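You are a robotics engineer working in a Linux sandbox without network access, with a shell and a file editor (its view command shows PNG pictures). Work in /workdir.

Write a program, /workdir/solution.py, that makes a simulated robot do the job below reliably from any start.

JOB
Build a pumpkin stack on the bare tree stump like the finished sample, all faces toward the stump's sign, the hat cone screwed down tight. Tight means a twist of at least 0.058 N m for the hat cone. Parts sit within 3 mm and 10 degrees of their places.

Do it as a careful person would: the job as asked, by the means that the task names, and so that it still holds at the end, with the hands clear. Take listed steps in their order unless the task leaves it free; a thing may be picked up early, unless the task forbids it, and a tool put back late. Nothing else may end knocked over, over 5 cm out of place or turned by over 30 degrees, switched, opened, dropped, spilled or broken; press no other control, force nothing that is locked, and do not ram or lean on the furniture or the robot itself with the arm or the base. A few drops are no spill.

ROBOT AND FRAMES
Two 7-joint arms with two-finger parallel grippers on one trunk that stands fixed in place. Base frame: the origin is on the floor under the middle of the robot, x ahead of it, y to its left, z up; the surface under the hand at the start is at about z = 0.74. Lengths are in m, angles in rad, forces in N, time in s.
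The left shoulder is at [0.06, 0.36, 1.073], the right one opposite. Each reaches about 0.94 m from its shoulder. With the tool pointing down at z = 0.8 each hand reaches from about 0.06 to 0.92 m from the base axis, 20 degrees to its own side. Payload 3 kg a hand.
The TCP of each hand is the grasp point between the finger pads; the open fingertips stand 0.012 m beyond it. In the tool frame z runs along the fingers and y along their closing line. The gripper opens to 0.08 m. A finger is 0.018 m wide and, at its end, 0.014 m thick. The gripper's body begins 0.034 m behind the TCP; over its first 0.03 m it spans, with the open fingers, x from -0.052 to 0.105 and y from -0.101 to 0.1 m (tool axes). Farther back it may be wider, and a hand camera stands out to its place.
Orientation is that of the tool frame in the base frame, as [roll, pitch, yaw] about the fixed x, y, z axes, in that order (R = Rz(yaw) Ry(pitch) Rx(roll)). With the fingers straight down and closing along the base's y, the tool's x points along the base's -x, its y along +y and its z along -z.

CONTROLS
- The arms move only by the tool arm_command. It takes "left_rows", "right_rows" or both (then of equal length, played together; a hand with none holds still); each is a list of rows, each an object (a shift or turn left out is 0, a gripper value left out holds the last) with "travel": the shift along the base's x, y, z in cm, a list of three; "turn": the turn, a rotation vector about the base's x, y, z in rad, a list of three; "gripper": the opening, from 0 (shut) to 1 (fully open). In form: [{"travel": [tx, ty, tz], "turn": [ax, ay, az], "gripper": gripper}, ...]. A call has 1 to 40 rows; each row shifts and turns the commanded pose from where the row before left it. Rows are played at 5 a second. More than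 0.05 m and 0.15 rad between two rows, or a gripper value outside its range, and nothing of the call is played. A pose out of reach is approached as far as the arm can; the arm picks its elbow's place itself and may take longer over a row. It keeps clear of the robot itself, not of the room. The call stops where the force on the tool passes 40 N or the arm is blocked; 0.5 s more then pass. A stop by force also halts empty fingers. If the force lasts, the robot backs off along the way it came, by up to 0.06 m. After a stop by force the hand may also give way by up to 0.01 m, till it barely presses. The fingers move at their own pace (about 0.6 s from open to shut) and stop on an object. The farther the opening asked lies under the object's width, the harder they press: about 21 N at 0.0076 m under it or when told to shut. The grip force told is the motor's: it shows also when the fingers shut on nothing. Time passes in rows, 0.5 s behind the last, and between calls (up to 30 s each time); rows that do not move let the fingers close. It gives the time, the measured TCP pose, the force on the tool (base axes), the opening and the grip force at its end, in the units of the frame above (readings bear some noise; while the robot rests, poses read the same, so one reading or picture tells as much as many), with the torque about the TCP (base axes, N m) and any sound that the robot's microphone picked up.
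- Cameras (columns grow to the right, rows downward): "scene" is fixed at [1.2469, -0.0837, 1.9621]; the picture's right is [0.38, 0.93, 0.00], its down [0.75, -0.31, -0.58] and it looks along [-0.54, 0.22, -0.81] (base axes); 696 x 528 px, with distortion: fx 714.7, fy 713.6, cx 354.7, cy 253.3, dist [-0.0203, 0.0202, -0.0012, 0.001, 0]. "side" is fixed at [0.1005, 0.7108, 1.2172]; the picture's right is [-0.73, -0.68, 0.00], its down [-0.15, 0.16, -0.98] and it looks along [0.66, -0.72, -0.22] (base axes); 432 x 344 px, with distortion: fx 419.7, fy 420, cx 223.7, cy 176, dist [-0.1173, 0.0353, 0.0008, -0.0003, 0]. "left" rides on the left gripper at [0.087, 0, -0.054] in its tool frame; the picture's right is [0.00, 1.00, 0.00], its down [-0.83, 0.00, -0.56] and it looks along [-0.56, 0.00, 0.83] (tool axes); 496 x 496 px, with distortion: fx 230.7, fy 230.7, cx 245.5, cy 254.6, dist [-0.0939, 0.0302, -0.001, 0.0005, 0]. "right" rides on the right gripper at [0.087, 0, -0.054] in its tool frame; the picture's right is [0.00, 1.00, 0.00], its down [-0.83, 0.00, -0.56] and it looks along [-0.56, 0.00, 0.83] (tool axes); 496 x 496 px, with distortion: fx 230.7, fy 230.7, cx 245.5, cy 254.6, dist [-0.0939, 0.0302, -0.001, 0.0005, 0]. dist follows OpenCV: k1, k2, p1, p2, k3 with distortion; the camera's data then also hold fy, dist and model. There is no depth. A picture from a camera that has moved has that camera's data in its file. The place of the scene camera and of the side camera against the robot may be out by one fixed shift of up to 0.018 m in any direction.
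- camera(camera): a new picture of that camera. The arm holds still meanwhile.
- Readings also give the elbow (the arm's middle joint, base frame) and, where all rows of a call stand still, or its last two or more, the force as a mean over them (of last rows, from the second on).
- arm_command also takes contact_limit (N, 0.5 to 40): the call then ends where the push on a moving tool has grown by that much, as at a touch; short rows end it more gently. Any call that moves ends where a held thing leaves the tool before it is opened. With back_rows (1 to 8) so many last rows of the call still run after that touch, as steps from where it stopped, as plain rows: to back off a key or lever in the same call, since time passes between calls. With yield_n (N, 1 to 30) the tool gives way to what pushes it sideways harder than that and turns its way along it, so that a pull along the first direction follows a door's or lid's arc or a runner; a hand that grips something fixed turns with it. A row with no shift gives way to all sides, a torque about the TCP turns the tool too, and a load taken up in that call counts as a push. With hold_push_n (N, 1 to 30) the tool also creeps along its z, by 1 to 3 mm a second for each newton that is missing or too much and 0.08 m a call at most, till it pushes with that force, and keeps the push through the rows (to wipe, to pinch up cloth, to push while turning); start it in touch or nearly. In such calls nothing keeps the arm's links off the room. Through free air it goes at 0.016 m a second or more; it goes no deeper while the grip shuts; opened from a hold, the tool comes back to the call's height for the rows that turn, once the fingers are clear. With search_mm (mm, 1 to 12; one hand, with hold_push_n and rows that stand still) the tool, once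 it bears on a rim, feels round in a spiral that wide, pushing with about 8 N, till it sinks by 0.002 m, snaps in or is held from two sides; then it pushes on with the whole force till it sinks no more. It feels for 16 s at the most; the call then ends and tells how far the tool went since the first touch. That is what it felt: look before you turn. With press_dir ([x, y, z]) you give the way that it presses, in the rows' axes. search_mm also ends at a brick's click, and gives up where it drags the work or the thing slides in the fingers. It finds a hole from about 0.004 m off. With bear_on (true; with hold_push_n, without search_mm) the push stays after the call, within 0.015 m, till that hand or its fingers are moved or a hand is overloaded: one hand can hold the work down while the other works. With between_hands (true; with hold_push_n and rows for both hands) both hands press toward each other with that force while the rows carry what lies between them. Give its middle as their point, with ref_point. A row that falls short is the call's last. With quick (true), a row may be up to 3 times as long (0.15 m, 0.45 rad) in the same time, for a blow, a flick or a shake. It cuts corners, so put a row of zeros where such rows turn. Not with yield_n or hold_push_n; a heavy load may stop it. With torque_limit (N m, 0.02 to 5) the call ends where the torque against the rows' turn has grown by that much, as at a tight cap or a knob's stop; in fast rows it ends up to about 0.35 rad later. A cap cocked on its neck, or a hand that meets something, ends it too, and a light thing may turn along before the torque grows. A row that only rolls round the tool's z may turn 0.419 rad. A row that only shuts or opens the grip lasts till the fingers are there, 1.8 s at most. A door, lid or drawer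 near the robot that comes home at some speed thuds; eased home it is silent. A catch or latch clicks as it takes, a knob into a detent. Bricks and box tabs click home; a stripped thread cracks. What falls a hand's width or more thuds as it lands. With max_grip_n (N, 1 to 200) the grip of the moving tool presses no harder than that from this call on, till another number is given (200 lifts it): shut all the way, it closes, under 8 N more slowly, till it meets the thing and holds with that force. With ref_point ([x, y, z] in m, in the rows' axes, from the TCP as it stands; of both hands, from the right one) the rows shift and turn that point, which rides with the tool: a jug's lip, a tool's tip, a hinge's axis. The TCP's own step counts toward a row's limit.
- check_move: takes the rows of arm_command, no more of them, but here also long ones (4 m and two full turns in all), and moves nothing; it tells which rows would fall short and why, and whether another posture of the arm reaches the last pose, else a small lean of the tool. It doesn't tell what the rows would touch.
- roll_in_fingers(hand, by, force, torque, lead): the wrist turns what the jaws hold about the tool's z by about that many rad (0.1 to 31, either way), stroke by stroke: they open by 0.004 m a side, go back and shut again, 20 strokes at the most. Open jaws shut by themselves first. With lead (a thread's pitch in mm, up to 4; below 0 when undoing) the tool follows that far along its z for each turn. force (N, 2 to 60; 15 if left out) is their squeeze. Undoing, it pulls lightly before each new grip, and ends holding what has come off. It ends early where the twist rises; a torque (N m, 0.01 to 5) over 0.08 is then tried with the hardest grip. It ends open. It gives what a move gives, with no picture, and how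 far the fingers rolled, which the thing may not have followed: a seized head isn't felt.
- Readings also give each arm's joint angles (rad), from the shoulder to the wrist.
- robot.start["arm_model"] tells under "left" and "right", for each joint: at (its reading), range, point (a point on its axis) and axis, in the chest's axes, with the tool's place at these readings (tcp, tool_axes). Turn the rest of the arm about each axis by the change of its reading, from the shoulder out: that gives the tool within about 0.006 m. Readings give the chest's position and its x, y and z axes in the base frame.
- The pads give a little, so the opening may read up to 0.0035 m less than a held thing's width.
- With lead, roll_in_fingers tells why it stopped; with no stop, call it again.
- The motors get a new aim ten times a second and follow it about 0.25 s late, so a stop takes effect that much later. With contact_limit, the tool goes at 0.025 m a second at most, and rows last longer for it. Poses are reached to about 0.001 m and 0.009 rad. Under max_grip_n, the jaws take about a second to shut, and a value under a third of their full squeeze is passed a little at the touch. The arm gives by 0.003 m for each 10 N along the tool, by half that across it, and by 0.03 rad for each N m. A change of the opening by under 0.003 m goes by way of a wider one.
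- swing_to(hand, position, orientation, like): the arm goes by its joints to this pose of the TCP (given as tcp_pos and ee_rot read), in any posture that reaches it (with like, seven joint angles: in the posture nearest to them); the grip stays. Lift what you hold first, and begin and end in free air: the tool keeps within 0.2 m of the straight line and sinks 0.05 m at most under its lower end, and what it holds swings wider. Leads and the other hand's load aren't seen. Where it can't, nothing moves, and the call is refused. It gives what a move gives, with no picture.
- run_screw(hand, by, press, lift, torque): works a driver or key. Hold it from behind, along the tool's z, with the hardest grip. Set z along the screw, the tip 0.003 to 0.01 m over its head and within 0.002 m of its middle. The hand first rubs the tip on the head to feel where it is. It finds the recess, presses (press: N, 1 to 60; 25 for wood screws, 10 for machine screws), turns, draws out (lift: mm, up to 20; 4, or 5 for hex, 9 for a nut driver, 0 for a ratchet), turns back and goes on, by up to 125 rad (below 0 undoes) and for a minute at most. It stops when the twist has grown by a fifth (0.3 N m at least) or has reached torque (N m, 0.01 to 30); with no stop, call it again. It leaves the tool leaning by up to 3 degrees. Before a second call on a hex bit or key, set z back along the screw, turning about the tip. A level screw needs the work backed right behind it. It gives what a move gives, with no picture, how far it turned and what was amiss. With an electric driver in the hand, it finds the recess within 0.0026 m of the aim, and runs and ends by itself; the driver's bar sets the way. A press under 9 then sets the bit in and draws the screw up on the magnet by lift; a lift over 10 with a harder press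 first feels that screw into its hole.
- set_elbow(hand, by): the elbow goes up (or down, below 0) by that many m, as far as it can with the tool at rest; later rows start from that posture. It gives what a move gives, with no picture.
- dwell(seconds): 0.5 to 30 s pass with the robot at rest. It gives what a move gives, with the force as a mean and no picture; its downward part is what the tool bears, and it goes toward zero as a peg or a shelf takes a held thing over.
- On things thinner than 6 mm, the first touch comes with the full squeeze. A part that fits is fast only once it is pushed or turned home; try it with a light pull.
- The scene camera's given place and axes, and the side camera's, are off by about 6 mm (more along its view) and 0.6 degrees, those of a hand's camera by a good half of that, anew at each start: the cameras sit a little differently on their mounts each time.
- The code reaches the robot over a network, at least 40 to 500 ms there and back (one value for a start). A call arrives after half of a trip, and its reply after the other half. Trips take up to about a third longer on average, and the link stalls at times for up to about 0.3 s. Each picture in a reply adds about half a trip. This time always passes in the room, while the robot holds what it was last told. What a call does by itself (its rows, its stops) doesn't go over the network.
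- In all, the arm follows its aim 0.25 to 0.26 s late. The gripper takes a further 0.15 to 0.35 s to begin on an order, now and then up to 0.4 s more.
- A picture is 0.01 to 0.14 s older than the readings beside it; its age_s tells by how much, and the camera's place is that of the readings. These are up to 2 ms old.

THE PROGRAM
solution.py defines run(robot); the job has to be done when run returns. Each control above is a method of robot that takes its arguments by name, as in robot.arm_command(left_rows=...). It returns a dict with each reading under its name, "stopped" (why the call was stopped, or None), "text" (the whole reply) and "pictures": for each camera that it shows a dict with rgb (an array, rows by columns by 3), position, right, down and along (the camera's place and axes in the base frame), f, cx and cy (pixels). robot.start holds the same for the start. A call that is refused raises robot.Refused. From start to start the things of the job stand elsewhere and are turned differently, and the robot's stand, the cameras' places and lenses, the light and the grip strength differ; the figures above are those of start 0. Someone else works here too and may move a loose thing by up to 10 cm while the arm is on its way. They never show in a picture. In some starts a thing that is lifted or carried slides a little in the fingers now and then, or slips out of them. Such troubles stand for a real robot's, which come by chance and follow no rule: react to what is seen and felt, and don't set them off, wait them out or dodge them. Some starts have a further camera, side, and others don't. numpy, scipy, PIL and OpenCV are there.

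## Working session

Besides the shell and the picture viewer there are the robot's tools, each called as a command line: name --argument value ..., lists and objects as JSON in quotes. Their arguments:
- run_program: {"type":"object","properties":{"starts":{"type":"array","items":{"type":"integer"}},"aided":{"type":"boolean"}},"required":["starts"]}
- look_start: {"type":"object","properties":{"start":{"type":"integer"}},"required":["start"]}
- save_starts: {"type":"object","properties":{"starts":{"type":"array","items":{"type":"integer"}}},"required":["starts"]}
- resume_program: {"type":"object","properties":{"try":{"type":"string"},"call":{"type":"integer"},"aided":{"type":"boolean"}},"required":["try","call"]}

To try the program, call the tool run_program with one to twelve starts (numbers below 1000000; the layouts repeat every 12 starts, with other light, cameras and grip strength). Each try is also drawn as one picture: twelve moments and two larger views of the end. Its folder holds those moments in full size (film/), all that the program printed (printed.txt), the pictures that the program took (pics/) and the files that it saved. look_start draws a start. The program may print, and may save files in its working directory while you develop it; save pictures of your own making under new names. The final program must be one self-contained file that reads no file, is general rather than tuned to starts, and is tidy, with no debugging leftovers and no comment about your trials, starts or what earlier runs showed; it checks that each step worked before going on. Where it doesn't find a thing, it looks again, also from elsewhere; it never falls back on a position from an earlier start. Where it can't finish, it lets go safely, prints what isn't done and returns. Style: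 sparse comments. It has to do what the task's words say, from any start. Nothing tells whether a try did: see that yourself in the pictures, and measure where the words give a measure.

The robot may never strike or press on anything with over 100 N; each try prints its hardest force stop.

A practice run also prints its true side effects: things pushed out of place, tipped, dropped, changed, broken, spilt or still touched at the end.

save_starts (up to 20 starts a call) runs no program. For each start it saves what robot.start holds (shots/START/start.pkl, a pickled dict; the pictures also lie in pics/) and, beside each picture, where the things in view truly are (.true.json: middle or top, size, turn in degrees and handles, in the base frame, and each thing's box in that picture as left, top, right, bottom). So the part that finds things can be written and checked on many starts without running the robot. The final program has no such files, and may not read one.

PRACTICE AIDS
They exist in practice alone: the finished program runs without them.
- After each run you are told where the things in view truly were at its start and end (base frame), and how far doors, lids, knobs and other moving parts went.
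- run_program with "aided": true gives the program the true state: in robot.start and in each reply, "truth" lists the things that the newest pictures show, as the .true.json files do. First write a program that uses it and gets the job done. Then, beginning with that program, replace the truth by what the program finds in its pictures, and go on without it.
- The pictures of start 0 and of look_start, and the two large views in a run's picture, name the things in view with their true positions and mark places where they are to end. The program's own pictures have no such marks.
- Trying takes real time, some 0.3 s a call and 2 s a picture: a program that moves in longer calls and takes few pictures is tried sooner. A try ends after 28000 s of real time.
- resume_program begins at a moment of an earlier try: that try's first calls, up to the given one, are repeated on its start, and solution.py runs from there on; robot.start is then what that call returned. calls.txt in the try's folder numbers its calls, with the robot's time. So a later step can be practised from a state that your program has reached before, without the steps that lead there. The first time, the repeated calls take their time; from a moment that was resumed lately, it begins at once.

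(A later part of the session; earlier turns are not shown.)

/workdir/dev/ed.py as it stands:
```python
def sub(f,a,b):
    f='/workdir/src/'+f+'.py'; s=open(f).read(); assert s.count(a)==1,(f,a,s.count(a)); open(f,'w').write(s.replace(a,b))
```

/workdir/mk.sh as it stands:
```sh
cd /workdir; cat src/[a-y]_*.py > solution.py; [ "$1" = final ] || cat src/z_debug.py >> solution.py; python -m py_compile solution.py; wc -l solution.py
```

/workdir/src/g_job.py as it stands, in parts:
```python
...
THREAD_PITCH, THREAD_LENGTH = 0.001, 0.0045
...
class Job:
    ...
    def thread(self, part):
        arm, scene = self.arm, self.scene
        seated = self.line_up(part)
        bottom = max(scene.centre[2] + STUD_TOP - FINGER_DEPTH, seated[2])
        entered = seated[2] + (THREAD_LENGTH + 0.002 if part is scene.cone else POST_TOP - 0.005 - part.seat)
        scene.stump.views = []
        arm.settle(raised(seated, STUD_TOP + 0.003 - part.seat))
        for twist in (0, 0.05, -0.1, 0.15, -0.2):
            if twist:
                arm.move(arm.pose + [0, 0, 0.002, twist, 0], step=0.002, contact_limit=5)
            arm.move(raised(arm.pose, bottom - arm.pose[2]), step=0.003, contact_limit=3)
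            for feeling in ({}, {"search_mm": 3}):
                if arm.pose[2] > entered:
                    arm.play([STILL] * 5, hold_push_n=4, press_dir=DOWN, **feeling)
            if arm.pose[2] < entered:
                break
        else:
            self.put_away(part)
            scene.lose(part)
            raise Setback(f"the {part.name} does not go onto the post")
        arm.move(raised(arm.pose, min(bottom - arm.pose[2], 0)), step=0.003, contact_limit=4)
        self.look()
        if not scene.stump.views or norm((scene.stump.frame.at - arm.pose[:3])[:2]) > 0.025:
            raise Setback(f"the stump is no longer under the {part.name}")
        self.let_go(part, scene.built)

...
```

```bash
cd /workdir && cat src/d_scene.py src/e_arm.py
```

```text
NEARBY = grid(np.linspace(-0.009, 0.009, 7), np.linspace(-0.009, 0.009, 7), [0])
ALONG_TABLE = 0.01 * np.eye(6)[:2]
CLEAR_LEAD = 0.27


def peak(spots, scores):
    best = spots[np.argmax(scores)]
    return spots[(scores >= 0.95 * scores.max()) & (norm(spots - best) < 0.015)].mean(0)


def patch(centre, half, step=0.003):
    return centre + grid(np.arange(-half, half, step), np.arange(-half, half, step), [0])


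def fit_alone(thing, views, bulk, twists, reaches):
    fit([(thing, views, bulk)], np.stack([np.zeros_like(twists), twists], 1), reaches)


def locate(thing, views, spots, bulk, needed):
    """Put the thing where and as the views show it best, if they show it well enough."""
    found, lying = False, thing.tilt
    for tilt, yaw in thing.rests(60 if isinstance(thing, Pumpkin) else 15):
        thing.lay(tilt)
        scores = np.mean([view.search(thing, spots, bulk, turned(UP * yaw)) for view in views], 0)
        if scores.max() > needed:
            thing.frame = Frame(peak(spots, scores)).facing(yaw)
            found, lying, needed = True, tilt, scores.max() + 0.04 * (not tilt)
    thing.lay(lying)
    return found


def fit_on_table(thing, views, bulk, reaches):
    fit_alone(thing, views, bulk, np.r_[ALONG_TABLE, [np.r_[0, 0, 0, 0.3 * np.sin(thing.tilt) * UP]]], reaches)


def read_rest(pumpkin, views, bulk):
    """Lay a fallen pumpkin in the way that brings its outline closest to the edges in the views."""
    trials, at = [], pumpkin.frame.at
    for tilt, yaw in pumpkin.rests(45):
        pumpkin.lay(tilt)
        pumpkin.frame = Frame(at).facing(yaw)
        fit_on_table(pumpkin, views, bulk, (7, 4, 3, 2))
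        traces = [(view, *view.trace(pumpkin, bulk, 4)) for view in views]
        misses = [dot(view.project(pumpkin.frame.outer(points)) - pixels, normals)
                  for view, points, pixels, normals in traces]
        trials.append((np.exp(-np.concatenate(misses + [[1]]) ** 2).mean() + 0.03 * (not tilt), tilt, pumpkin.frame))
    _, tilt, pumpkin.frame = max(trials, key=lambda trial: trial[0])
    pumpkin.lay(tilt)


def read_sign(stump, bulk):
    votes, shown = sum(view.front_votes(stump, stump.frame, bulk) for view in stump.views)
    best = np.argmax(votes)
    near = votes[(best + np.arange(-10, 11)) % 360]
    if votes[best] > max(0.1, 0.55 * shown[best]) and near[10] - max(near[0], near[-1]) > 0.02:
        between = 0.5 * (near[9] - near[11]) / (near[9] - 2 * near[10] + near[11] - 1e-9)
        stump.frame, stump.front_known = stump.frame.facing(stump.frame.yaw + np.radians(best + between)), True


def read_hole(part, bulk):
    """Turn the part so that its square hole lies as in the views; False if the hole does not show."""
    corners, rim = 0, part.frame.outer(ring(0.0052, part.height, 360))
    # From straight above, the bright table shows through a pumpkin's hole.
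    steepest = 0.94 if isinstance(part, Pumpkin) else 1
    for view in part.views:
        shade = view.sample(view.project(rim)[None])[0] @ part.outlines[-1][1]
        if view.sees(rim, bulk).all() and 0.5 < unit(view.eye.at - rim[0])[2] < steepest:
            corners -= (shade * np.exp(4j * ROUND)).mean()
    if abs(corners) > 2:
        part.frame = part.frame.facing(part.frame.yaw + np.angle(corners) / 4)
    return abs(corners) > 2


def face_side(pumpkin, views, bulk, by_exclusion=False):
    """Quarter turns from the pumpkin's x to the side with the eyes, or None if the views leave it open."""
    votes, shown = sum(view.front_votes(pumpkin, pumpkin.frame, bulk) for view in views)[:, ::90]
    second, best = np.argsort(votes)[-2:]
    seen = votes[best] > max(0.15, 0.25 * shown[best], 3 * votes[second])
    blank = (votes < np.minimum(-0.15, -0.7 * shown)).sum()
    return best if seen or by_exclusion and blank == 3 and votes[best] > -0.01 else None


def read_face(pumpkin, bulk):
    side = face_side(pumpkin, pumpkin.views, bulk, by_exclusion=not pumpkin.fallen)
    if side is not None:
        pumpkin.frame, pumpkin.front_known = pumpkin.frame.facing(pumpkin.frame.yaw + side * TAU / 4), True


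def read_top(pumpkin, bulk):
    """Tell a fallen pumpkin's top from its foot by its face or, while it lies, by how it was let go."""
    body = pumpkin.frame @ pumpkin.rest
    ways = [sum(view.front_votes(pumpkin, way, bulk) for view in pumpkin.views) for way in (body, body @ pumpkin.flip)]
    as_laid, flipped = [(votes / (shown + 0.2)).max() for votes, shown in ways]
    lead = as_laid - flipped
    if abs(lead) < CLEAR_LEAD and pumpkin.tilt:
        lead = 2 * CLEAR_LEAD * pumpkin.last_top @ body.axes[:, 2]
    pumpkin.top_known = abs(lead) > CLEAR_LEAD
    if lead < -CLEAR_LEAD:
        pumpkin.frame = pumpkin.frame.facing(pumpkin.frame.yaw + np.pi)
        pumpkin.lay(np.pi - pumpkin.tilt)


def in_hand(part, view, hold):
    """Where a held part shows in the tool frame, given where it was last."""
    part.frame, slides = view.tool @ hold, np.diag([0.0005, 0.0005, 0.004, 0, 0, 0.3])
    fit_alone(part, [view], NO_BULK, slides[2:3], (16, 10, 6))
    fit_alone(part, [view], NO_BULK, slides, (5, 4, 3, 2.5, 2))
    return view.tool.inverse() @ part.frame


class Scene:
    def __init__(self):
        self.stump, self.parts = Stump(), make_parts()
        self.brim, self.cone = self.parts[-2:]
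        self.sample = stacked([self.stump] + self.parts)
        self.loose, self.held, self.built = [self.stump] + self.parts, [], []
        self.centre = self.spots = self.sides = self.wall = None

    def assign(self, thing, group):
        for old in (self.loose, self.held, self.built):
            if thing in old:
                old.remove(thing)
        group.append(thing)
        thing.views = []

    def lose(self, thing, top=0 * UP):
        self.assign(thing, self.loose)
        thing.front_known, thing.last_top = False, top
        if thing is not self.stump:
            thing.frame, thing.fallen = None, True
        elif thing.frame:
            thing.frame = Frame([*thing.frame.at[:2], self.centre[2]])

    def bulk(self, *without):
        for part in self.built:
            part.frame = self.stump.frame and self.stump.frame @ Frame(UP * part.seat)
        return bulk_of(t for t in [self.sample] + self.loose + self.held + self.built if t not in without)

    def margin(self, points):
        return (self.sides[:, 3] - points @ self.sides[:, :3].T).min(-1)

    def room(self, thing, spots):
        gaps = [norm(spots - t.frame.at) - t.radius for t in [self.sample] + self.loose if t.frame and t is not thing]
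        return np.min(gaps + [np.ones(spots.shape[:-1])], 0) - thing.radius

    def find_roughly(self, views, spots):
        """Place the work area from how large the coloured things look."""
        places = []
        for view, thing in itertools.product(views, [self.stump] + self.parts[:-1]):
            if locate(thing, [view], spots, NO_BULK, 0.8):
                fit_alone(thing, [view], NO_BULK, 0.1 * np.eye(6)[:3], (5, 3, 2))
                places.append(thing.frame.at)
                thing.frame = None
        if len(places) > 1:
            middle = np.median(places, 0)
            self.centre = np.r_[np.mean([p for p in places if norm(p - middle) < 0.3] + [middle], 0)[:2], middle[2]]
        return len(places) > 1

    def find_table(self, views, shoulders):
        """Fit a square to the bright top; the side with plaster beyond it stands at the wall."""
        angles, reach = ROUND[::2], np.arange(0.05, 0.34, 0.004)
        out, aside = heading(angles)[:, None, None], np.linspace(-0.11, 0.11, 23)[:, None, None]
        points = self.centre + out * reach[:, None] + np.cross(UP, out) * aside
        steps = 0
        for view in views:
            light = np.log(view.colours(points)[..., 0] + 30)
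            bright = view.sees(points) * np.exp(np.minimum(light - np.median(light[..., :20]), 0))
            steps += (np.clip(light[..., :-2] - light[..., 2:], -0.1, 0.15) * bright[..., :-2]).mean(1)
        count = steps.shape[1]
        across = np.pad(steps[90:], [(0, 0), (0, count)])[:, np.arange(2 * count)[:, None] - np.arange(count)]
        pairs = (steps[:90, None] + across).reshape(2, 45, 2 * count, count)
        turn, size = np.unravel_index(np.argmax(pairs.max(-1).sum(0)), pairs.shape[1:3])
        near = pairs[:, turn, size].argmax(-1)
        normals, spans = heading(angles[turn::45]), reach[1:-1][np.r_[near, size - near]]
        self.sides = np.c_[normals, normals @ self.centre + spans]
        self.centre = self.centre + spans @ normals / 2
        spots = patch(self.centre, 0.3)
        self.spots = spots[self.margin(spots) > 0]

        def plaster(side):
            plane = grid([side[3] - side[:3] @ self.centre + 0.04], np.linspace(-0.15, 0.15, 9), [0, 0.03, 0.06, 0.09])
            plane = Frame(self.centre).facing(bearing(side)).outer(plane)
            hits = sum((painted("plaster", view.colours(plane)) & view.sees(plane)).sum() for view in views)
            return hits / (sum(view.sees(plane).sum() for view in views) + 5)

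        far = [side for side in self.sides if (shoulders @ side[:3] < side[3]).all()]
        self.wall = max(far, key=plaster) + [0, 0, 0, 0.02]

    def find_sample(self, views):
        """The sample stands where several of its layers show on one axis."""
        spots = patch(self.centre, 0.4)
        spots = spots[self.room(self.sample, spots) > -0.01]
        layers = np.array([[view.search(t, spots + UP * t.seat) for t in [self.stump] + self.parts[:-1] if not t.tilt]
                           for view in views])
        scores = (layers.sum(1) - layers.max(1)).max(0)
        if scores.max() > 0.8:
            self.sample.frame, self.sample.views = Frame(peak(spots, scores)), []
        return scores.max() > 0.8

    def open_share(self, thing):
        """How much of its rim a thing can show past what is stacked on it."""
        return 0.65 if thing is self.sample or thing is self.stump and self.built else 1

    def in_place(self, thing, view):
        """True if the view shows the thing where it was, False if it shows that place empty, else None."""
        bulk, share = self.bulk(thing, *self.built * (thing is self.stump)), self.open_share(thing)
        shown = view.sees(thing.frame.outer(thing.painted), bulk).mean()
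        if view.match(thing, thing.frame.at + NEARBY, bulk, thing.frame.axes).max() > share * max(0.4, 0.55 * shown):
            return True
        return False if shown > 0.75 else None

    def track(self, view):
        for thing in self.loose + [self.sample]:
            there = bool(thing.frame) and self.in_place(thing, view)
            if there:
                thing.views.append(view)
            elif thing is not self.sample:
                spots = self.spots[self.room(thing, self.spots) > -0.008]
                needed = self.open_share(thing) * (0.9 if there is None else 0.7)
                if locate(thing, [view], spots, self.bulk(thing, *self.built * (thing is self.stump)), needed):
                    thing.views, thing.front_known = [view], False
                elif there is not None:
                    thing.views = []
            elif there is not None:
                self.find_sample([view])

    def calibrate(self):
        """Fit the camera's seat on the hand and the table's height along with all places."""
        things = [t for t in [self.sample] + self.loose if t.frame]
        modes = np.zeros((7 + 2 * len(things), 1 + len(things), 6))
        modes[:6, 0] = np.diag([0.004] * 3 + [0.008] * 3)
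        modes[6, 1:, 2] = 0.02
        for k in range(len(things)):
            modes[7 + 2 * k:9 + 2 * k, 1 + k] = ALONG_TABLE
        fit([(t, [] if t.fallen else t.views, self.bulk(t)) for t in things], modes, (7, 4, 2.5, 2))
        self.centre[2] = self.spots[:, 2] = self.sample.frame.at[2]

    def refine(self, thing):
        bulk = self.bulk(thing)
        if thing.fallen:
            locate(thing, thing.views[-4:], patch(thing.frame.at, 0.024), bulk, 0)
            thing.front_known = False
            if isinstance(thing, Pumpkin):
                read_rest(thing, thing.views[-4:], bulk)
        if thing is self.stump:
            spots, others = patch(thing.frame.at, 0.03), self.bulk(thing, *self.built)
            layers = [thing.bark, thing] + self.built
            scores = sum(thing.views[-1].search(layer, spots + UP * layer.seat, others) for layer in layers)
            thing.frame = Frame(peak(spots, scores), thing.frame.axes)
        fit_on_table(thing, thing.views[-1:], bulk, (7, 4, 2))
        latest = thing.frame
        fit_on_table(thing, thing.views[-6:], bulk, (4, 2))
        if norm(thing.views[-1].project(latest.at) - thing.views[-1].project(thing.frame.at)) > 2:
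            thing.frame, thing.views = latest, thing.views[-1:]
        if thing.fallen and isinstance(thing, Pumpkin):
            read_top(thing, bulk)
        if thing is self.stump:
            read_sign(thing, bulk)
        elif thing is self.cone or thing.tilt:
            thing.front_known = True
        elif thing is self.brim:
            thing.front_known |= read_hole(thing, bulk)
        elif read_hole(thing, bulk) and thing.top_known:
            read_face(thing, bulk)

    def height_off_seat(self, part, view):
        """How far the stack's top part shows above the rest; infinite if it does not show there."""
        bulk, rest = self.bulk(self.stump, *self.built), stacked([self.stump] + self.built[:-1])
        if view.paint_share(part, part.frame.at, part.frame.axes, 60) < 0.45:
            return np.inf
        rest.frame, modes = self.stump.frame, np.zeros((6, 3, 6))
        modes[:3, 1:, :3] = 0.002 * np.eye(3)[:, None]
        modes[3:, 2, :3] = np.diag([0.0002, 0.0002, 0.005])
        fit([(rest, [view], np.r_[bulk, bulk_of([part])]), (part, [view], bulk)], modes, (8, 4, 2))
        return part.frame.at[2] - rest.frame.at[2] - part.seat

    def faces_sign(self, part, view):
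        bulk = self.bulk(self.stump, *self.built)
        return not (isinstance(part, Pumpkin) and face_side(part, [view], bulk))


STILL = {"travel": [0, 0, 0]}
SPARE_REACH = 0.008


def tool_axes(pose):
    out, lean = heading(pose[..., 3]), pose[..., 4:5]
    x = out * np.cos(lean) + UP * np.sin(lean)
    z = out * np.sin(lean) - UP * np.cos(lean)
    return np.stack([x, np.cross(z, x), z], -1)


def pose_of(tool):
    return np.r_[tool.at, bearing(tool.axes[:, 1]) + np.pi / 2, np.arctan2(tool.axes[2, 0], -tool.axes[2, 2])]


def raised(pose, by):
    return pose + np.multiply.outer(by, [0, 0, 1, 0, 0])


def path_through(poses, step, turn_step):
    return np.concatenate([np.linspace(a, b, int(max(norm((b - a)[:3]) / step, norm((b - a)[3:]) / turn_step)) + 2)[1:]
                           for a, b in zip(poses, poses[1:])])


class Arm:
    """Poses are (x, y, z, bearing of the camera's side, lean of the fingers toward that side)."""

    def __init__(self, robot, side):
        self.robot, self.side, self.state = robot, side, robot.start
        model = robot.start["arm_model"][side]
        points, axes = np.array(model["point"]), np.array(model["axis"])
        self.shoulder = points[0] + robot.start["chest position"]
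        self.mirror = np.sign(axes[0, 2])
        self.limits = np.array(model["range"])
        upper, fore = points[3] - points[0], points[4] - points[3]
        self.upper, self.fore = norm(upper), norm(fore)
        self.upper_kink = np.arccos(abs(unit(upper) @ axes[2]))
        self.fore_kink = np.arccos(abs(unit(fore) @ axes[4]))
        self.crank = norm(np.cross(points[6] - points[5], axes[6]))
        self.hand = abs((model["tcp"] - points[5]) @ axes[6])
        self.gripped, self.aim = 0.0, self.frame()
        self.sync()

    def read(self, name):
        return np.array(self.state[f"{self.side}_{name}"])

    def frame(self):
        return Frame(self.read("tcp_pos"), Rot.from_euler("xyz", self.read("ee_rot")).as_matrix())

    def sync(self, share=1.0):
        """Take over a share of the measured error, which the next move then makes up for."""
        error = self.aim.inverse() @ self.frame()
        self.aim = self.aim.nudged(share * np.r_[error.at, Rot.from_matrix(error.axes).as_rotvec()])
        self.pose = self.unwind(pose_of(self.aim))

    def unwind(self, pose):
        pose = np.array(pose, float)
        middle = bearing(pose[..., :3] - self.shoulder) + np.pi - self.mirror * self.limits[6].mean()
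        pose[..., 3] = middle + wrap(pose[..., 3] - middle)
        return pose

    def posture(self, pose):
        """Elbow-up joint angles, the reach left over, and the wrist's links as capsules."""
        axes = tool_axes(pose)
        z = axes[..., 2]
        flange = pose[..., :3] - self.hand * z
        forearm = unit(flange - self.shoulder)
        for _ in range(6):
            crank = unit(forearm - dot(forearm, z)[..., None] * z)
            wrist = flange - self.crank * crank
            way = wrist - self.shoulder
            span, out = norm(way), heading(bearing(way))
            rise, gap = np.arcsin(way[..., 2] / span), self.upper**2 - self.fore**2
            lift = np.arccos(np.clip((span**2 + gap) / (2 * span * self.upper), -1, 1)) + self.upper_kink
            dip = np.arccos(np.clip((span**2 - gap) / (2 * span * self.fore), -1, 1)) + self.fore_kink
            forearm = out * np.cos(rise - dip)[..., None] + UP * np.sin(rise - dip)[..., None]
        elbow_axis, wrist_axis = np.cross(UP, out), unit(np.cross(forearm, z))
        roll = np.arctan2(dot(np.cross(elbow_axis, wrist_axis), forearm), dot(elbow_axis, wrist_axis))
        level = bearing(pose[..., :3] - self.shoulder) + np.pi - pose[..., 3]
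        spin = level + wrap(np.arctan2(dot(crank, axes[..., 1]), -dot(crank, axes[..., 0])) - level)
        joints = np.stack([self.mirror * bearing(way), np.pi / 2 - rise - lift, 0 * span, lift + dip,
                           self.mirror * roll, np.arccos(dot(forearm, z)), self.mirror * spin], -1)
        aside = self.mirror * wrist_axis
        links = [(flange - 0.05 * z, flange + 0.08 * z, 0.048), (flange, wrist, 0.052),
                 (wrist, wrist + 0.08 * aside, 0.058),
                 (wrist + 0.08 * aside, wrist + 0.05 * aside - 0.2 * forearm, 0.054),
                 (wrist - 0.2 * forearm, wrist - 0.38 * forearm, 0.07)]
        return joints, self.upper + self.fore - span, links

    def reaches(self, pose):
        joints, slack, _ = self.posture(pose)
        inside = (joints > self.limits[:, 0] + 0.2) & (joints < self.limits[:, 1] - 0.2)
        return inside.all(-1) & (slack > SPARE_REACH - 0.001) & (joints[..., 5] > 0.35)

    def drawn_in(self, pose):
        pose = np.array(pose, float)
        for _ in range(3):
            short = np.maximum(SPARE_REACH - self.posture(pose)[1], 0)
            pose[..., :3] -= heading(bearing(pose[..., :3] - self.shoulder)) * short[..., None]
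        return pose

    def command(self, control, **arguments):
        try:
            self.state = control(**arguments)
        except self.robot.Refused as refusal:
            self.sync()
            raise Setback(f"a move was refused: {refusal}") from refusal

    def wound_up(self):
        return abs(self.read("joint angles") - self.posture(self.pose)[0]).max() > 1.6

    def straighten(self):
        """Regain the elbow-up posture that the plans count on."""
        self.command(self.robot.set_elbow, hand=self.side, by=0.2)
        self.command(self.robot.swing_to, hand=self.side, position=self.read("tcp_pos").tolist(),
                     orientation=self.read("ee_rot").tolist(), like=self.posture(self.pose)[0].tolist())
        self.sync()

    def play(self, rows, **options):
        self.command(self.robot.arm_command, **{f"{self.side}_rows": rows}, **options)
        pushing = "hold_push_n" in options
        arrived = not self.state["stopped"] and (pushing or norm(self.read("tcp_pos") - self.aim.at) < 0.008)
        self.sync(0.7 if arrived and not pushing else 1)
        if self.read("width") < self.gripped / 2:
            self.gripped = 0.0
            raise Setback("the fingers have lost their hold")
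        return arrived

    def move(self, *goals, step=0.03, turn_step=0.135, **options):
        rows = []
        for pose in path_through([self.pose, *goals], step, turn_step):
            last, self.aim = self.aim, Frame(pose[:3], tool_axes(pose))
            turn = Rot.from_matrix(self.aim.axes @ last.axes.T).as_rotvec()
            rows.append({"travel": (100 * (self.aim.at - last.at)).tolist(), "turn": turn.tolist()})
            if len(rows) == 39:
                if not self.play(rows, **options):
                    return False
                rows = []
        return self.play(rows + [STILL], **options)

    def settle(self, goal, height=0.012):
        """Come down on the goal in steps, each making up for the errors of those before."""
        return all(self.move(pose, step=0.005, contact_limit=4) for pose in raised(goal, [height, 0.008, 0.004, 0]))

    def open(self, width):
        self.gripped = 0.0
        self.play([{"gripper": float(min(width / 0.08, 1))}, STILL, STILL])

    def squeeze(self, force=200):
        return self.play([{"gripper": 0}, STILL, STILL], max_grip_n=force)

    def shut_on(self, width, play=0.0):
        if self.squeeze() and (1 - play) * width - 0.004 < self.read("width") < width + 0.004:
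            self.gripped = width
        return bool(self.gripped)

    def twist(self, angle):
        """Turn clockwise about the vertical and return the moment that resists."""
        self.aim = Frame(self.aim.at, turned(-angle * UP) @ self.aim.axes)
        self.play([{"turn": [0, 0, -angle]}, STILL])
        return self.read("moment")[2]
```

```bash
cd /workdir && cat src/f_plan.py; cat res.py
```

```text
LEANS = np.array([0, 0.14, -0.14, 0.28, -0.28, 0.4, -0.4, 0.52, 0.64, 0.76, 0.88])
ROLL_LEAN = 0.85
TRAVEL_HEIGHT = 0.25
GAP = 0.006
# How far the stud may reach up between the fingers before it meets the palm.
FINGER_DEPTH = 0.031


def hand_boxes(width):
    """Low and high corners, in the tool frame, of the fingers, the body and the camera."""
    y = width / 2
    finger = np.array([[(-0.009, y, -0.012), (0.009, y + 0.016, 0.012)],
                       [(-0.011, y, -0.034), (0.011, y + 0.027, -0.012)]])
    body = [[(-0.022, -0.102, -0.064), (0.022, 0.102, -0.034)], [(-0.033, -0.105, -0.155), (0.033, 0.105, -0.064)],
            [(-0.052, -0.022, -0.085), (0, 0.022, -0.04)], [(0, -0.008, -0.095), (0.08, 0.008, -0.055)],
            [(0.068, -0.016, -0.074), (0.106, 0.016, -0.036)]]
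    return np.r_[finger, np.sort(finger * [1, -1, 1], 1), body]


def jaw_width(thing):
    return min(thing.grip_width + 0.024, 0.08)


class Planner:
    def __init__(self, arm, scene):
        self.arm, self.scene, self.gap = arm, scene, GAP
        self.random = np.random.default_rng(0)

    def obstacles(self, *without):
        scene = self.scene
        return scene.bulk(*without, *scene.held, *(scene.built if scene.stump in without else []))

    def clearance(self, poses, width, bulk, load=0.0):
        """Distance of the hand, its load and the wrist from things, table and wall; -1 out of reach."""
        at, axes = poses[..., :3], tool_axes(poses)
        wall, level = self.scene.wall, self.scene.centre[2]
        local = (bulk[:, :3] - at[..., None, :]) @ axes
        gaps = [np.where(self.arm.reaches(poses), 1, -1)]
        for k, (low, high) in enumerate(hand_boxes(width)):
            corners = at[..., None, :] + grid(*zip(low, high)) @ np.swapaxes(axes, -1, -2)
            gaps.append((norm(local - np.clip(local, low, high)) - bulk[:, 3]).min(-1))
            gaps.append(wall[3] - (corners @ wall[:3]).max(-1))
            if k > 3:
                gaps.append(3 * (corners[..., 2].min(-1) - level) - 2 * GAP)
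        for start, end, radius in self.arm.posture(poses)[2] + [(at, at - 0.005 * UP, load)]:
            way, offsets = (end - start)[..., None, :], bulk[:, :3] - start[..., None, :]
            along = np.clip(dot(offsets, way) / dot(way, way), 0, 1)[..., None]
            gaps.append((norm(offsets - along * way) - bulk[:, 3]).min(-1) - radius)
            gaps.append(wall[3] - np.maximum(start @ wall[:3], end @ wall[:3]) - radius)
        return np.min(gaps, 0)

    def ascent(self, poses):
        rise = np.maximum(self.scene.centre[2] + TRAVEL_HEIGHT - poses[..., 2], 0)
        return self.arm.drawn_in([raised(poses, share * rise) for share in (0.15, 0.35, 0.55, 0.75, 1)])

    def access(self, poses, width, bulk, load=0.0):
        gaps = self.clearance(poses, width, bulk, load)
        free = gaps > 0
        if free.any():
            gaps[free] = np.minimum(gaps[free], self.clearance(self.ascent(poses[free]), width, bulk, load).min(0))
        return gaps

    def route(self, goal, width, load):
        """Waypoints up and across to a high goal: straight, or by way of a turn far from the wall."""
        up = self.ascent(self.arm.pose)
        start = up[-1]
        hub = self.scene.centre + UP * (TRAVEL_HEIGHT + 0.03) - 0.06 * self.scene.wall[:3]
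        for lift, detour in itertools.product((0, 0.05), ([], [np.r_[hub, start[3:]], np.r_[hub, goal[3:]]])):
            stops = [start, *raised(np.array([start, *detour, goal]), lift), goal]
            path = self.arm.drawn_in([start, *path_through(stops, 0.025, 0.13)])
            gaps = self.clearance(path, width, self.obstacles(), load)
            if gaps[np.argmax(gaps > 0):].min() > 0:
                return np.r_[up, path[1:]]
        raise Setback("there is no free way for the arm")

    def free_below(self, thing, goal):
        """Whether the held thing can be lifted to the goal's height and taken straight there."""
        rise = goal[2] - self.arm.pose[2]
        path = path_through([raised(self.arm.pose, rise), goal], 0.015, 0.13)
        return rise > 0 and self.clearance(path, thing.grip_width, self.obstacles(), thing.radius).min() > GAP

    def neutral(self):
        """A high pose with the upper arm upright, where the shoulder can turn with the hand at rest."""
        out = bearing(self.scene.centre - self.arm.shoulder)
        at = self.arm.shoulder + np.outer(np.linspace(0.3, 0.6, 31), heading(out))
        poses = self.arm.unwind([[x, y, self.scene.centre[2] + 0.37, out + np.pi, 0] for x, y, _ in at])
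        return poses[np.argmin(abs(self.arm.posture(poses)[0][:, 1]))]

    def cost(self, poses, thing, *without):
        gaps = self.access(poses, jaw_width(thing), self.obstacles(thing, *without))
        return np.where(gaps > self.gap, abs(poses[..., 4]) + 40 * np.maximum(0.025 - gaps, 0), np.inf)

    def holds(self, thing, feet, bearings, leans):
        bearings, leans = np.broadcast_arrays(bearings, leans)
        over_a_ledge = thing in (self.scene.brim, self.scene.stump) and not thing.tilt
        at = feet + UP * (thing.grip_height + 0.004 * over_a_ledge * np.minimum(abs(leans), 0.6)[..., None])
        return self.arm.unwind(np.concatenate([at, bearings[..., None], leans[..., None]], -1))

    def threading_cost(self, part, poses):
        """Cost of poses that hold the part at its seat, with the straight way down the post."""
        top = raised(poses, STUD_TOP + 0.005 - part.seat)
        low = raised(poses, np.maximum(self.scene.centre[2] + STUD_TOP - FINGER_DEPTH - poses[..., 2], 0))
        return np.where(self.arm.reaches(top), self.cost(low, part, self.scene.stump), np.inf)

    def grasp(self, thing, *without, for_use=False):
        """The best grasp; for use, one that also lets the thing be threaded on or, if it lies, rolled upright."""
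        leans = [LEANS.min()] if for_use and thing.tilt else LEANS
        poses = self.holds(thing, thing.frame.at, *grid(ROUND[::5], leans).T)
        costs = self.cost(poses, thing, *without)
        if 0 < thing.tilt < np.pi:
            skew = abs(wrap(poses[:, 3] - thing.frame.yaw, TAU if for_use and thing.top_known else np.pi))
            to_shift, to_roll = (0.8, 0.15) if thing is self.scene.cone else (np.pi, 0.55)
            costs += np.where(skew < (to_roll if for_use else to_shift), 3 * skew, np.inf)
        poses, costs = poses[np.isfinite(costs)], costs[np.isfinite(costs)]
        if for_use and len(poses) and not thing.tilt:
            stump = self.scene.stump.frame
            seat, bearings = stump.at + UP * thing.seat, poses[:, 3:4] + stump.yaw - thing.frame.yaw + thing.twins
            seated = [self.holds(thing, seat, bearings + play, poses[:, 4:]) for play in (-0.1, 0.1)]
            costs += np.maximum(*(self.threading_cost(thing, poses) for poses in seated)).min(1)
            costs += 0.1 * abs(wrap(poses[:, 3] - thing.frame.yaw, TAU / len(thing.twins)))
        return poses[np.argmin(costs)] if np.isfinite(costs).any() else None

    def places(self, thing, grasp):
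        """Free places where a thing so grasped can be set down, the handiest first."""
        scene, before = self.scene, thing.frame
        spots = patch(np.r_[before.at[:2], scene.centre[2]], 0.3, 0.015)
        spots = spots[(scene.margin(spots) > 0.05) & (scene.room(thing, spots) > 0.015)]
        if thing is scene.stump:
            spots = spots[scene.room(thing, np.linspace(before.at, spots, 12)[1:]).min(0) > 0.003]
            order, turns = np.argsort(norm(spots - before.at)), np.zeros(1)
        else:
            upright = self.holds(thing, spots[:, None], np.tile(ROUND[::30], (len(spots), 1)), 0)
            handy = (self.clearance(upright, jaw_width(thing), scene.bulk(thing)) > 0.015).mean(1)
            handy += 5 * np.minimum(scene.room(thing, spots), 0.05)
            order, turns = np.argsort(norm(spots - before.at) - handy)[:30], wrap(ROUND[::30])
        poses = self.holds(thing, spots[order, None], np.tile(grasp[3] + turns, (len(order), 1)), grasp[4])
        costs = self.cost(poses, thing) + 0.05 * abs(turns)
        return [Frame(spot).facing(before.yaw + turns[k]) for spot, row in zip(spots[order], costs)
                for k in np.argsort(row)[:np.isfinite(row).sum()]]

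    def shift(self, thing, wanted):
        """The thing, a grasp on it and a new place for it, after which wanted() holds."""
        before, grasp = thing.frame, self.grasp(thing)
        places = [] if grasp is None else self.places(thing, grasp)
        try:
            for self.gap, thing.frame in itertools.product((1.7 * GAP, GAP), places):
                if wanted():
                    return thing, grasp, thing.frame
        finally:
            thing.frame, self.gap = before, GAP
        return None

    def graspable(self, thing, *without, for_use=False):
        return self.grasp(thing, *without, for_use=for_use) is not None

    def uncover(self, thing, depth=1):
        """A shift of another thing that helps to bring this one within reach."""
        others = sorted((t for t in self.scene.loose if t.frame and t is not thing), key=lambda t: t.radius)
        for first, *rest in [*itertools.permutations(others, 1), *itertools.permutations(others, 2)]:
            if self.graspable(thing, first, *rest) and not self.graspable(thing, *rest):
                plan = self.shift(first, lambda: self.graspable(thing, *rest))
                if not plan and depth:
                    plan = self.uncover(first, depth - 1)
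                if plan:
                    return plan
        return None

    def make_way(self, part):
        def usable():
            return self.graspable(part, for_use=True)

        yaw = part.frame.yaw
        if not self.graspable(part):
            plan = self.uncover(part)
        elif not part.front_known:
            plan = self.shift(part, lambda: abs(wrap(part.frame.yaw - yaw)) > 1.5)
        else:
            plan = self.shift(part, usable) or self.shift(self.scene.stump, usable) or self.shift(part, lambda: True)
        if not plan:
            raise Impasse(f"the {part.name} cannot be reached")
        return plan

    def rolling_way(self, part, length):
        """Start and end of a free way on which the held part is rolled away from the camera's side."""
        here = self.arm.pose
        spots = patch(np.r_[here[:2], self.scene.centre[2] + 0.008], 0.3, 0.02)
        spots = spots[self.scene.margin(spots) > 0.045, None]
        starts = self.holds(part, spots, np.tile(here[3] + ROUND[::15], (len(spots), 1)), ROLL_LEAN).reshape(-1, 5)
        poses = np.stack([starts] * 3)
        poses[..., :3] -= np.multiply.outer([0, length, length / 2], heading(starts[:, 3]))
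        margins = np.minimum(self.scene.margin(poses[..., :3]), self.scene.room(part, poses[..., :3]) + 0.03)
        costs = np.where(margins > 0.045, self.cost(poses, part) - 8 * margins.clip(0, 0.1), np.inf).max(0)
        if not np.isfinite(costs).any():
            raise Setback(f"there is no room to roll the {part.name} upright")
        costs += 2 * norm((starts - here)[:, :2]) + 0.1 * abs(starts[:, 3] - here[3])
        order = np.argsort(costs)[:min(np.isfinite(costs).sum(), 100)]
        return poses[:2, next((k for k in order if self.free_below(part, raised(starts[k], 0.025))), order[0])]

    def viewpoint(self, eye, things, points, normals, weights, width, load):
        """A pose from which the hand's camera, at eye in the tool frame, sees the points on the things well."""
        count, middle = 1500, points.mean(0)
        draw = self.random.uniform([0, 0.5, 0.13, -0.6, -0.45], [TAU, 1.3, 0.33, 0.6, 0.6], (count, 5))
        around, rise, distance, skew, lean = draw.T
        eyes = middle + (heading(around) * np.cos(rise)[:, None] + UP * np.sin(rise)[:, None]) * distance[:, None]
        poses = np.c_[eyes, around + skew, lean]
        axes = tool_axes(poses)
        poses[:, :3] -= axes @ eye.at
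        poses = self.arm.unwind(poses)
        framed = np.concatenate([t.frame.outer(ring(t.radius, z, 8)) for t in things for z in (0, t.height)])
        local = (framed - poses[:, None, :3]) @ axes
        ahead = eye.inner(local)
        shown = past_hand(eye.at, local, width) & past_bulk(eye.at, local, np.array([[0, 0, 0, 1.2 * load]]))
        shown &= abs(ahead[..., :2]).max(-1) < 0.85 * ahead[..., 2]
        worth = (sharpness(eyes[:, None], points, normals).clip(0, 0.5) * weights + 0.01) * shown.mean(1)[:, None] ** 6
        good = np.flatnonzero(shown.any(1) & self.arm.reaches(poses))
        good = good[self.access(poses[good], width, self.obstacles(), load) > 0.02]
        others = self.scene.bulk(*things, *self.scene.held, *self.scene.built)
        effort = 1 + 0.05 * abs(poses[:, 3] - self.arm.pose[3]) + 0.2 * abs(lean) - (poses[:, 2] - middle[2])
        scores = [worth[k] @ past_bulk(eyes[k], points, others) / effort[k] for k in good]
        return poses[good[np.argmax(scores)]] if len(good) else None

    def stroke(self):
        """Start and end of the longest clockwise turn round the cone, as upright as may be."""
        best, most, cone = None, 0, self.scene.cone
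        for lean in LEANS:
            poses = self.holds(cone, self.scene.stump.frame.at + UP * cone.seat, ROUND[::5], lean)
            poses = poses[np.argsort(poses[:, 3])]
            runs, count = ndimage.label(self.threading_cost(cone, poses) < abs(lean) + 0.6)
            for run in range(1, count + 1):
                worth = ((runs == run).sum() - 6) / (1 + 3 * abs(lean))
                if worth > most:
                    best, most = poses[runs == run][[-1, 0]], worth
        if best is None:
            raise Setback("there is no room to turn the hat cone")
        return best


import pickle,sys,glob,re,numpy as np
for d in sorted(glob.glob(f'/workdir/runs/{sys.argv[1]}_*'),key=lambda d:int(d.split('start')[1])):
    N=open(d+'/notes.txt').read()
    print(d.split('/')[-1],'search',N.count('search_mm'),'seat',re.findall(r'seat \w+ (\S+)',N),'tighten',N.count('] tighten'),'set_down',re.findall(r'set_down (\w+)',N),re.findall(r'\[(\d+) \S+ SETBACK (.{0,40})',N),'CRASH' if 'Trace' in N else '')
    for m in re.findall(r'\n((?:-?\d+ )+)\[',N): print('    ',m)
```

```bash
cd /workdir/dev && python - <<'E'
from ed import *
sub('g_job', "(THREAD_LENGTH + 0.002 if part", "(THREAD_LENGTH + 0.0032 if part")
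E
cd /workdir && bash mk.sh && awk 'length>120' src/[a-g]_*.py
```

```text
1525 solution.py
```

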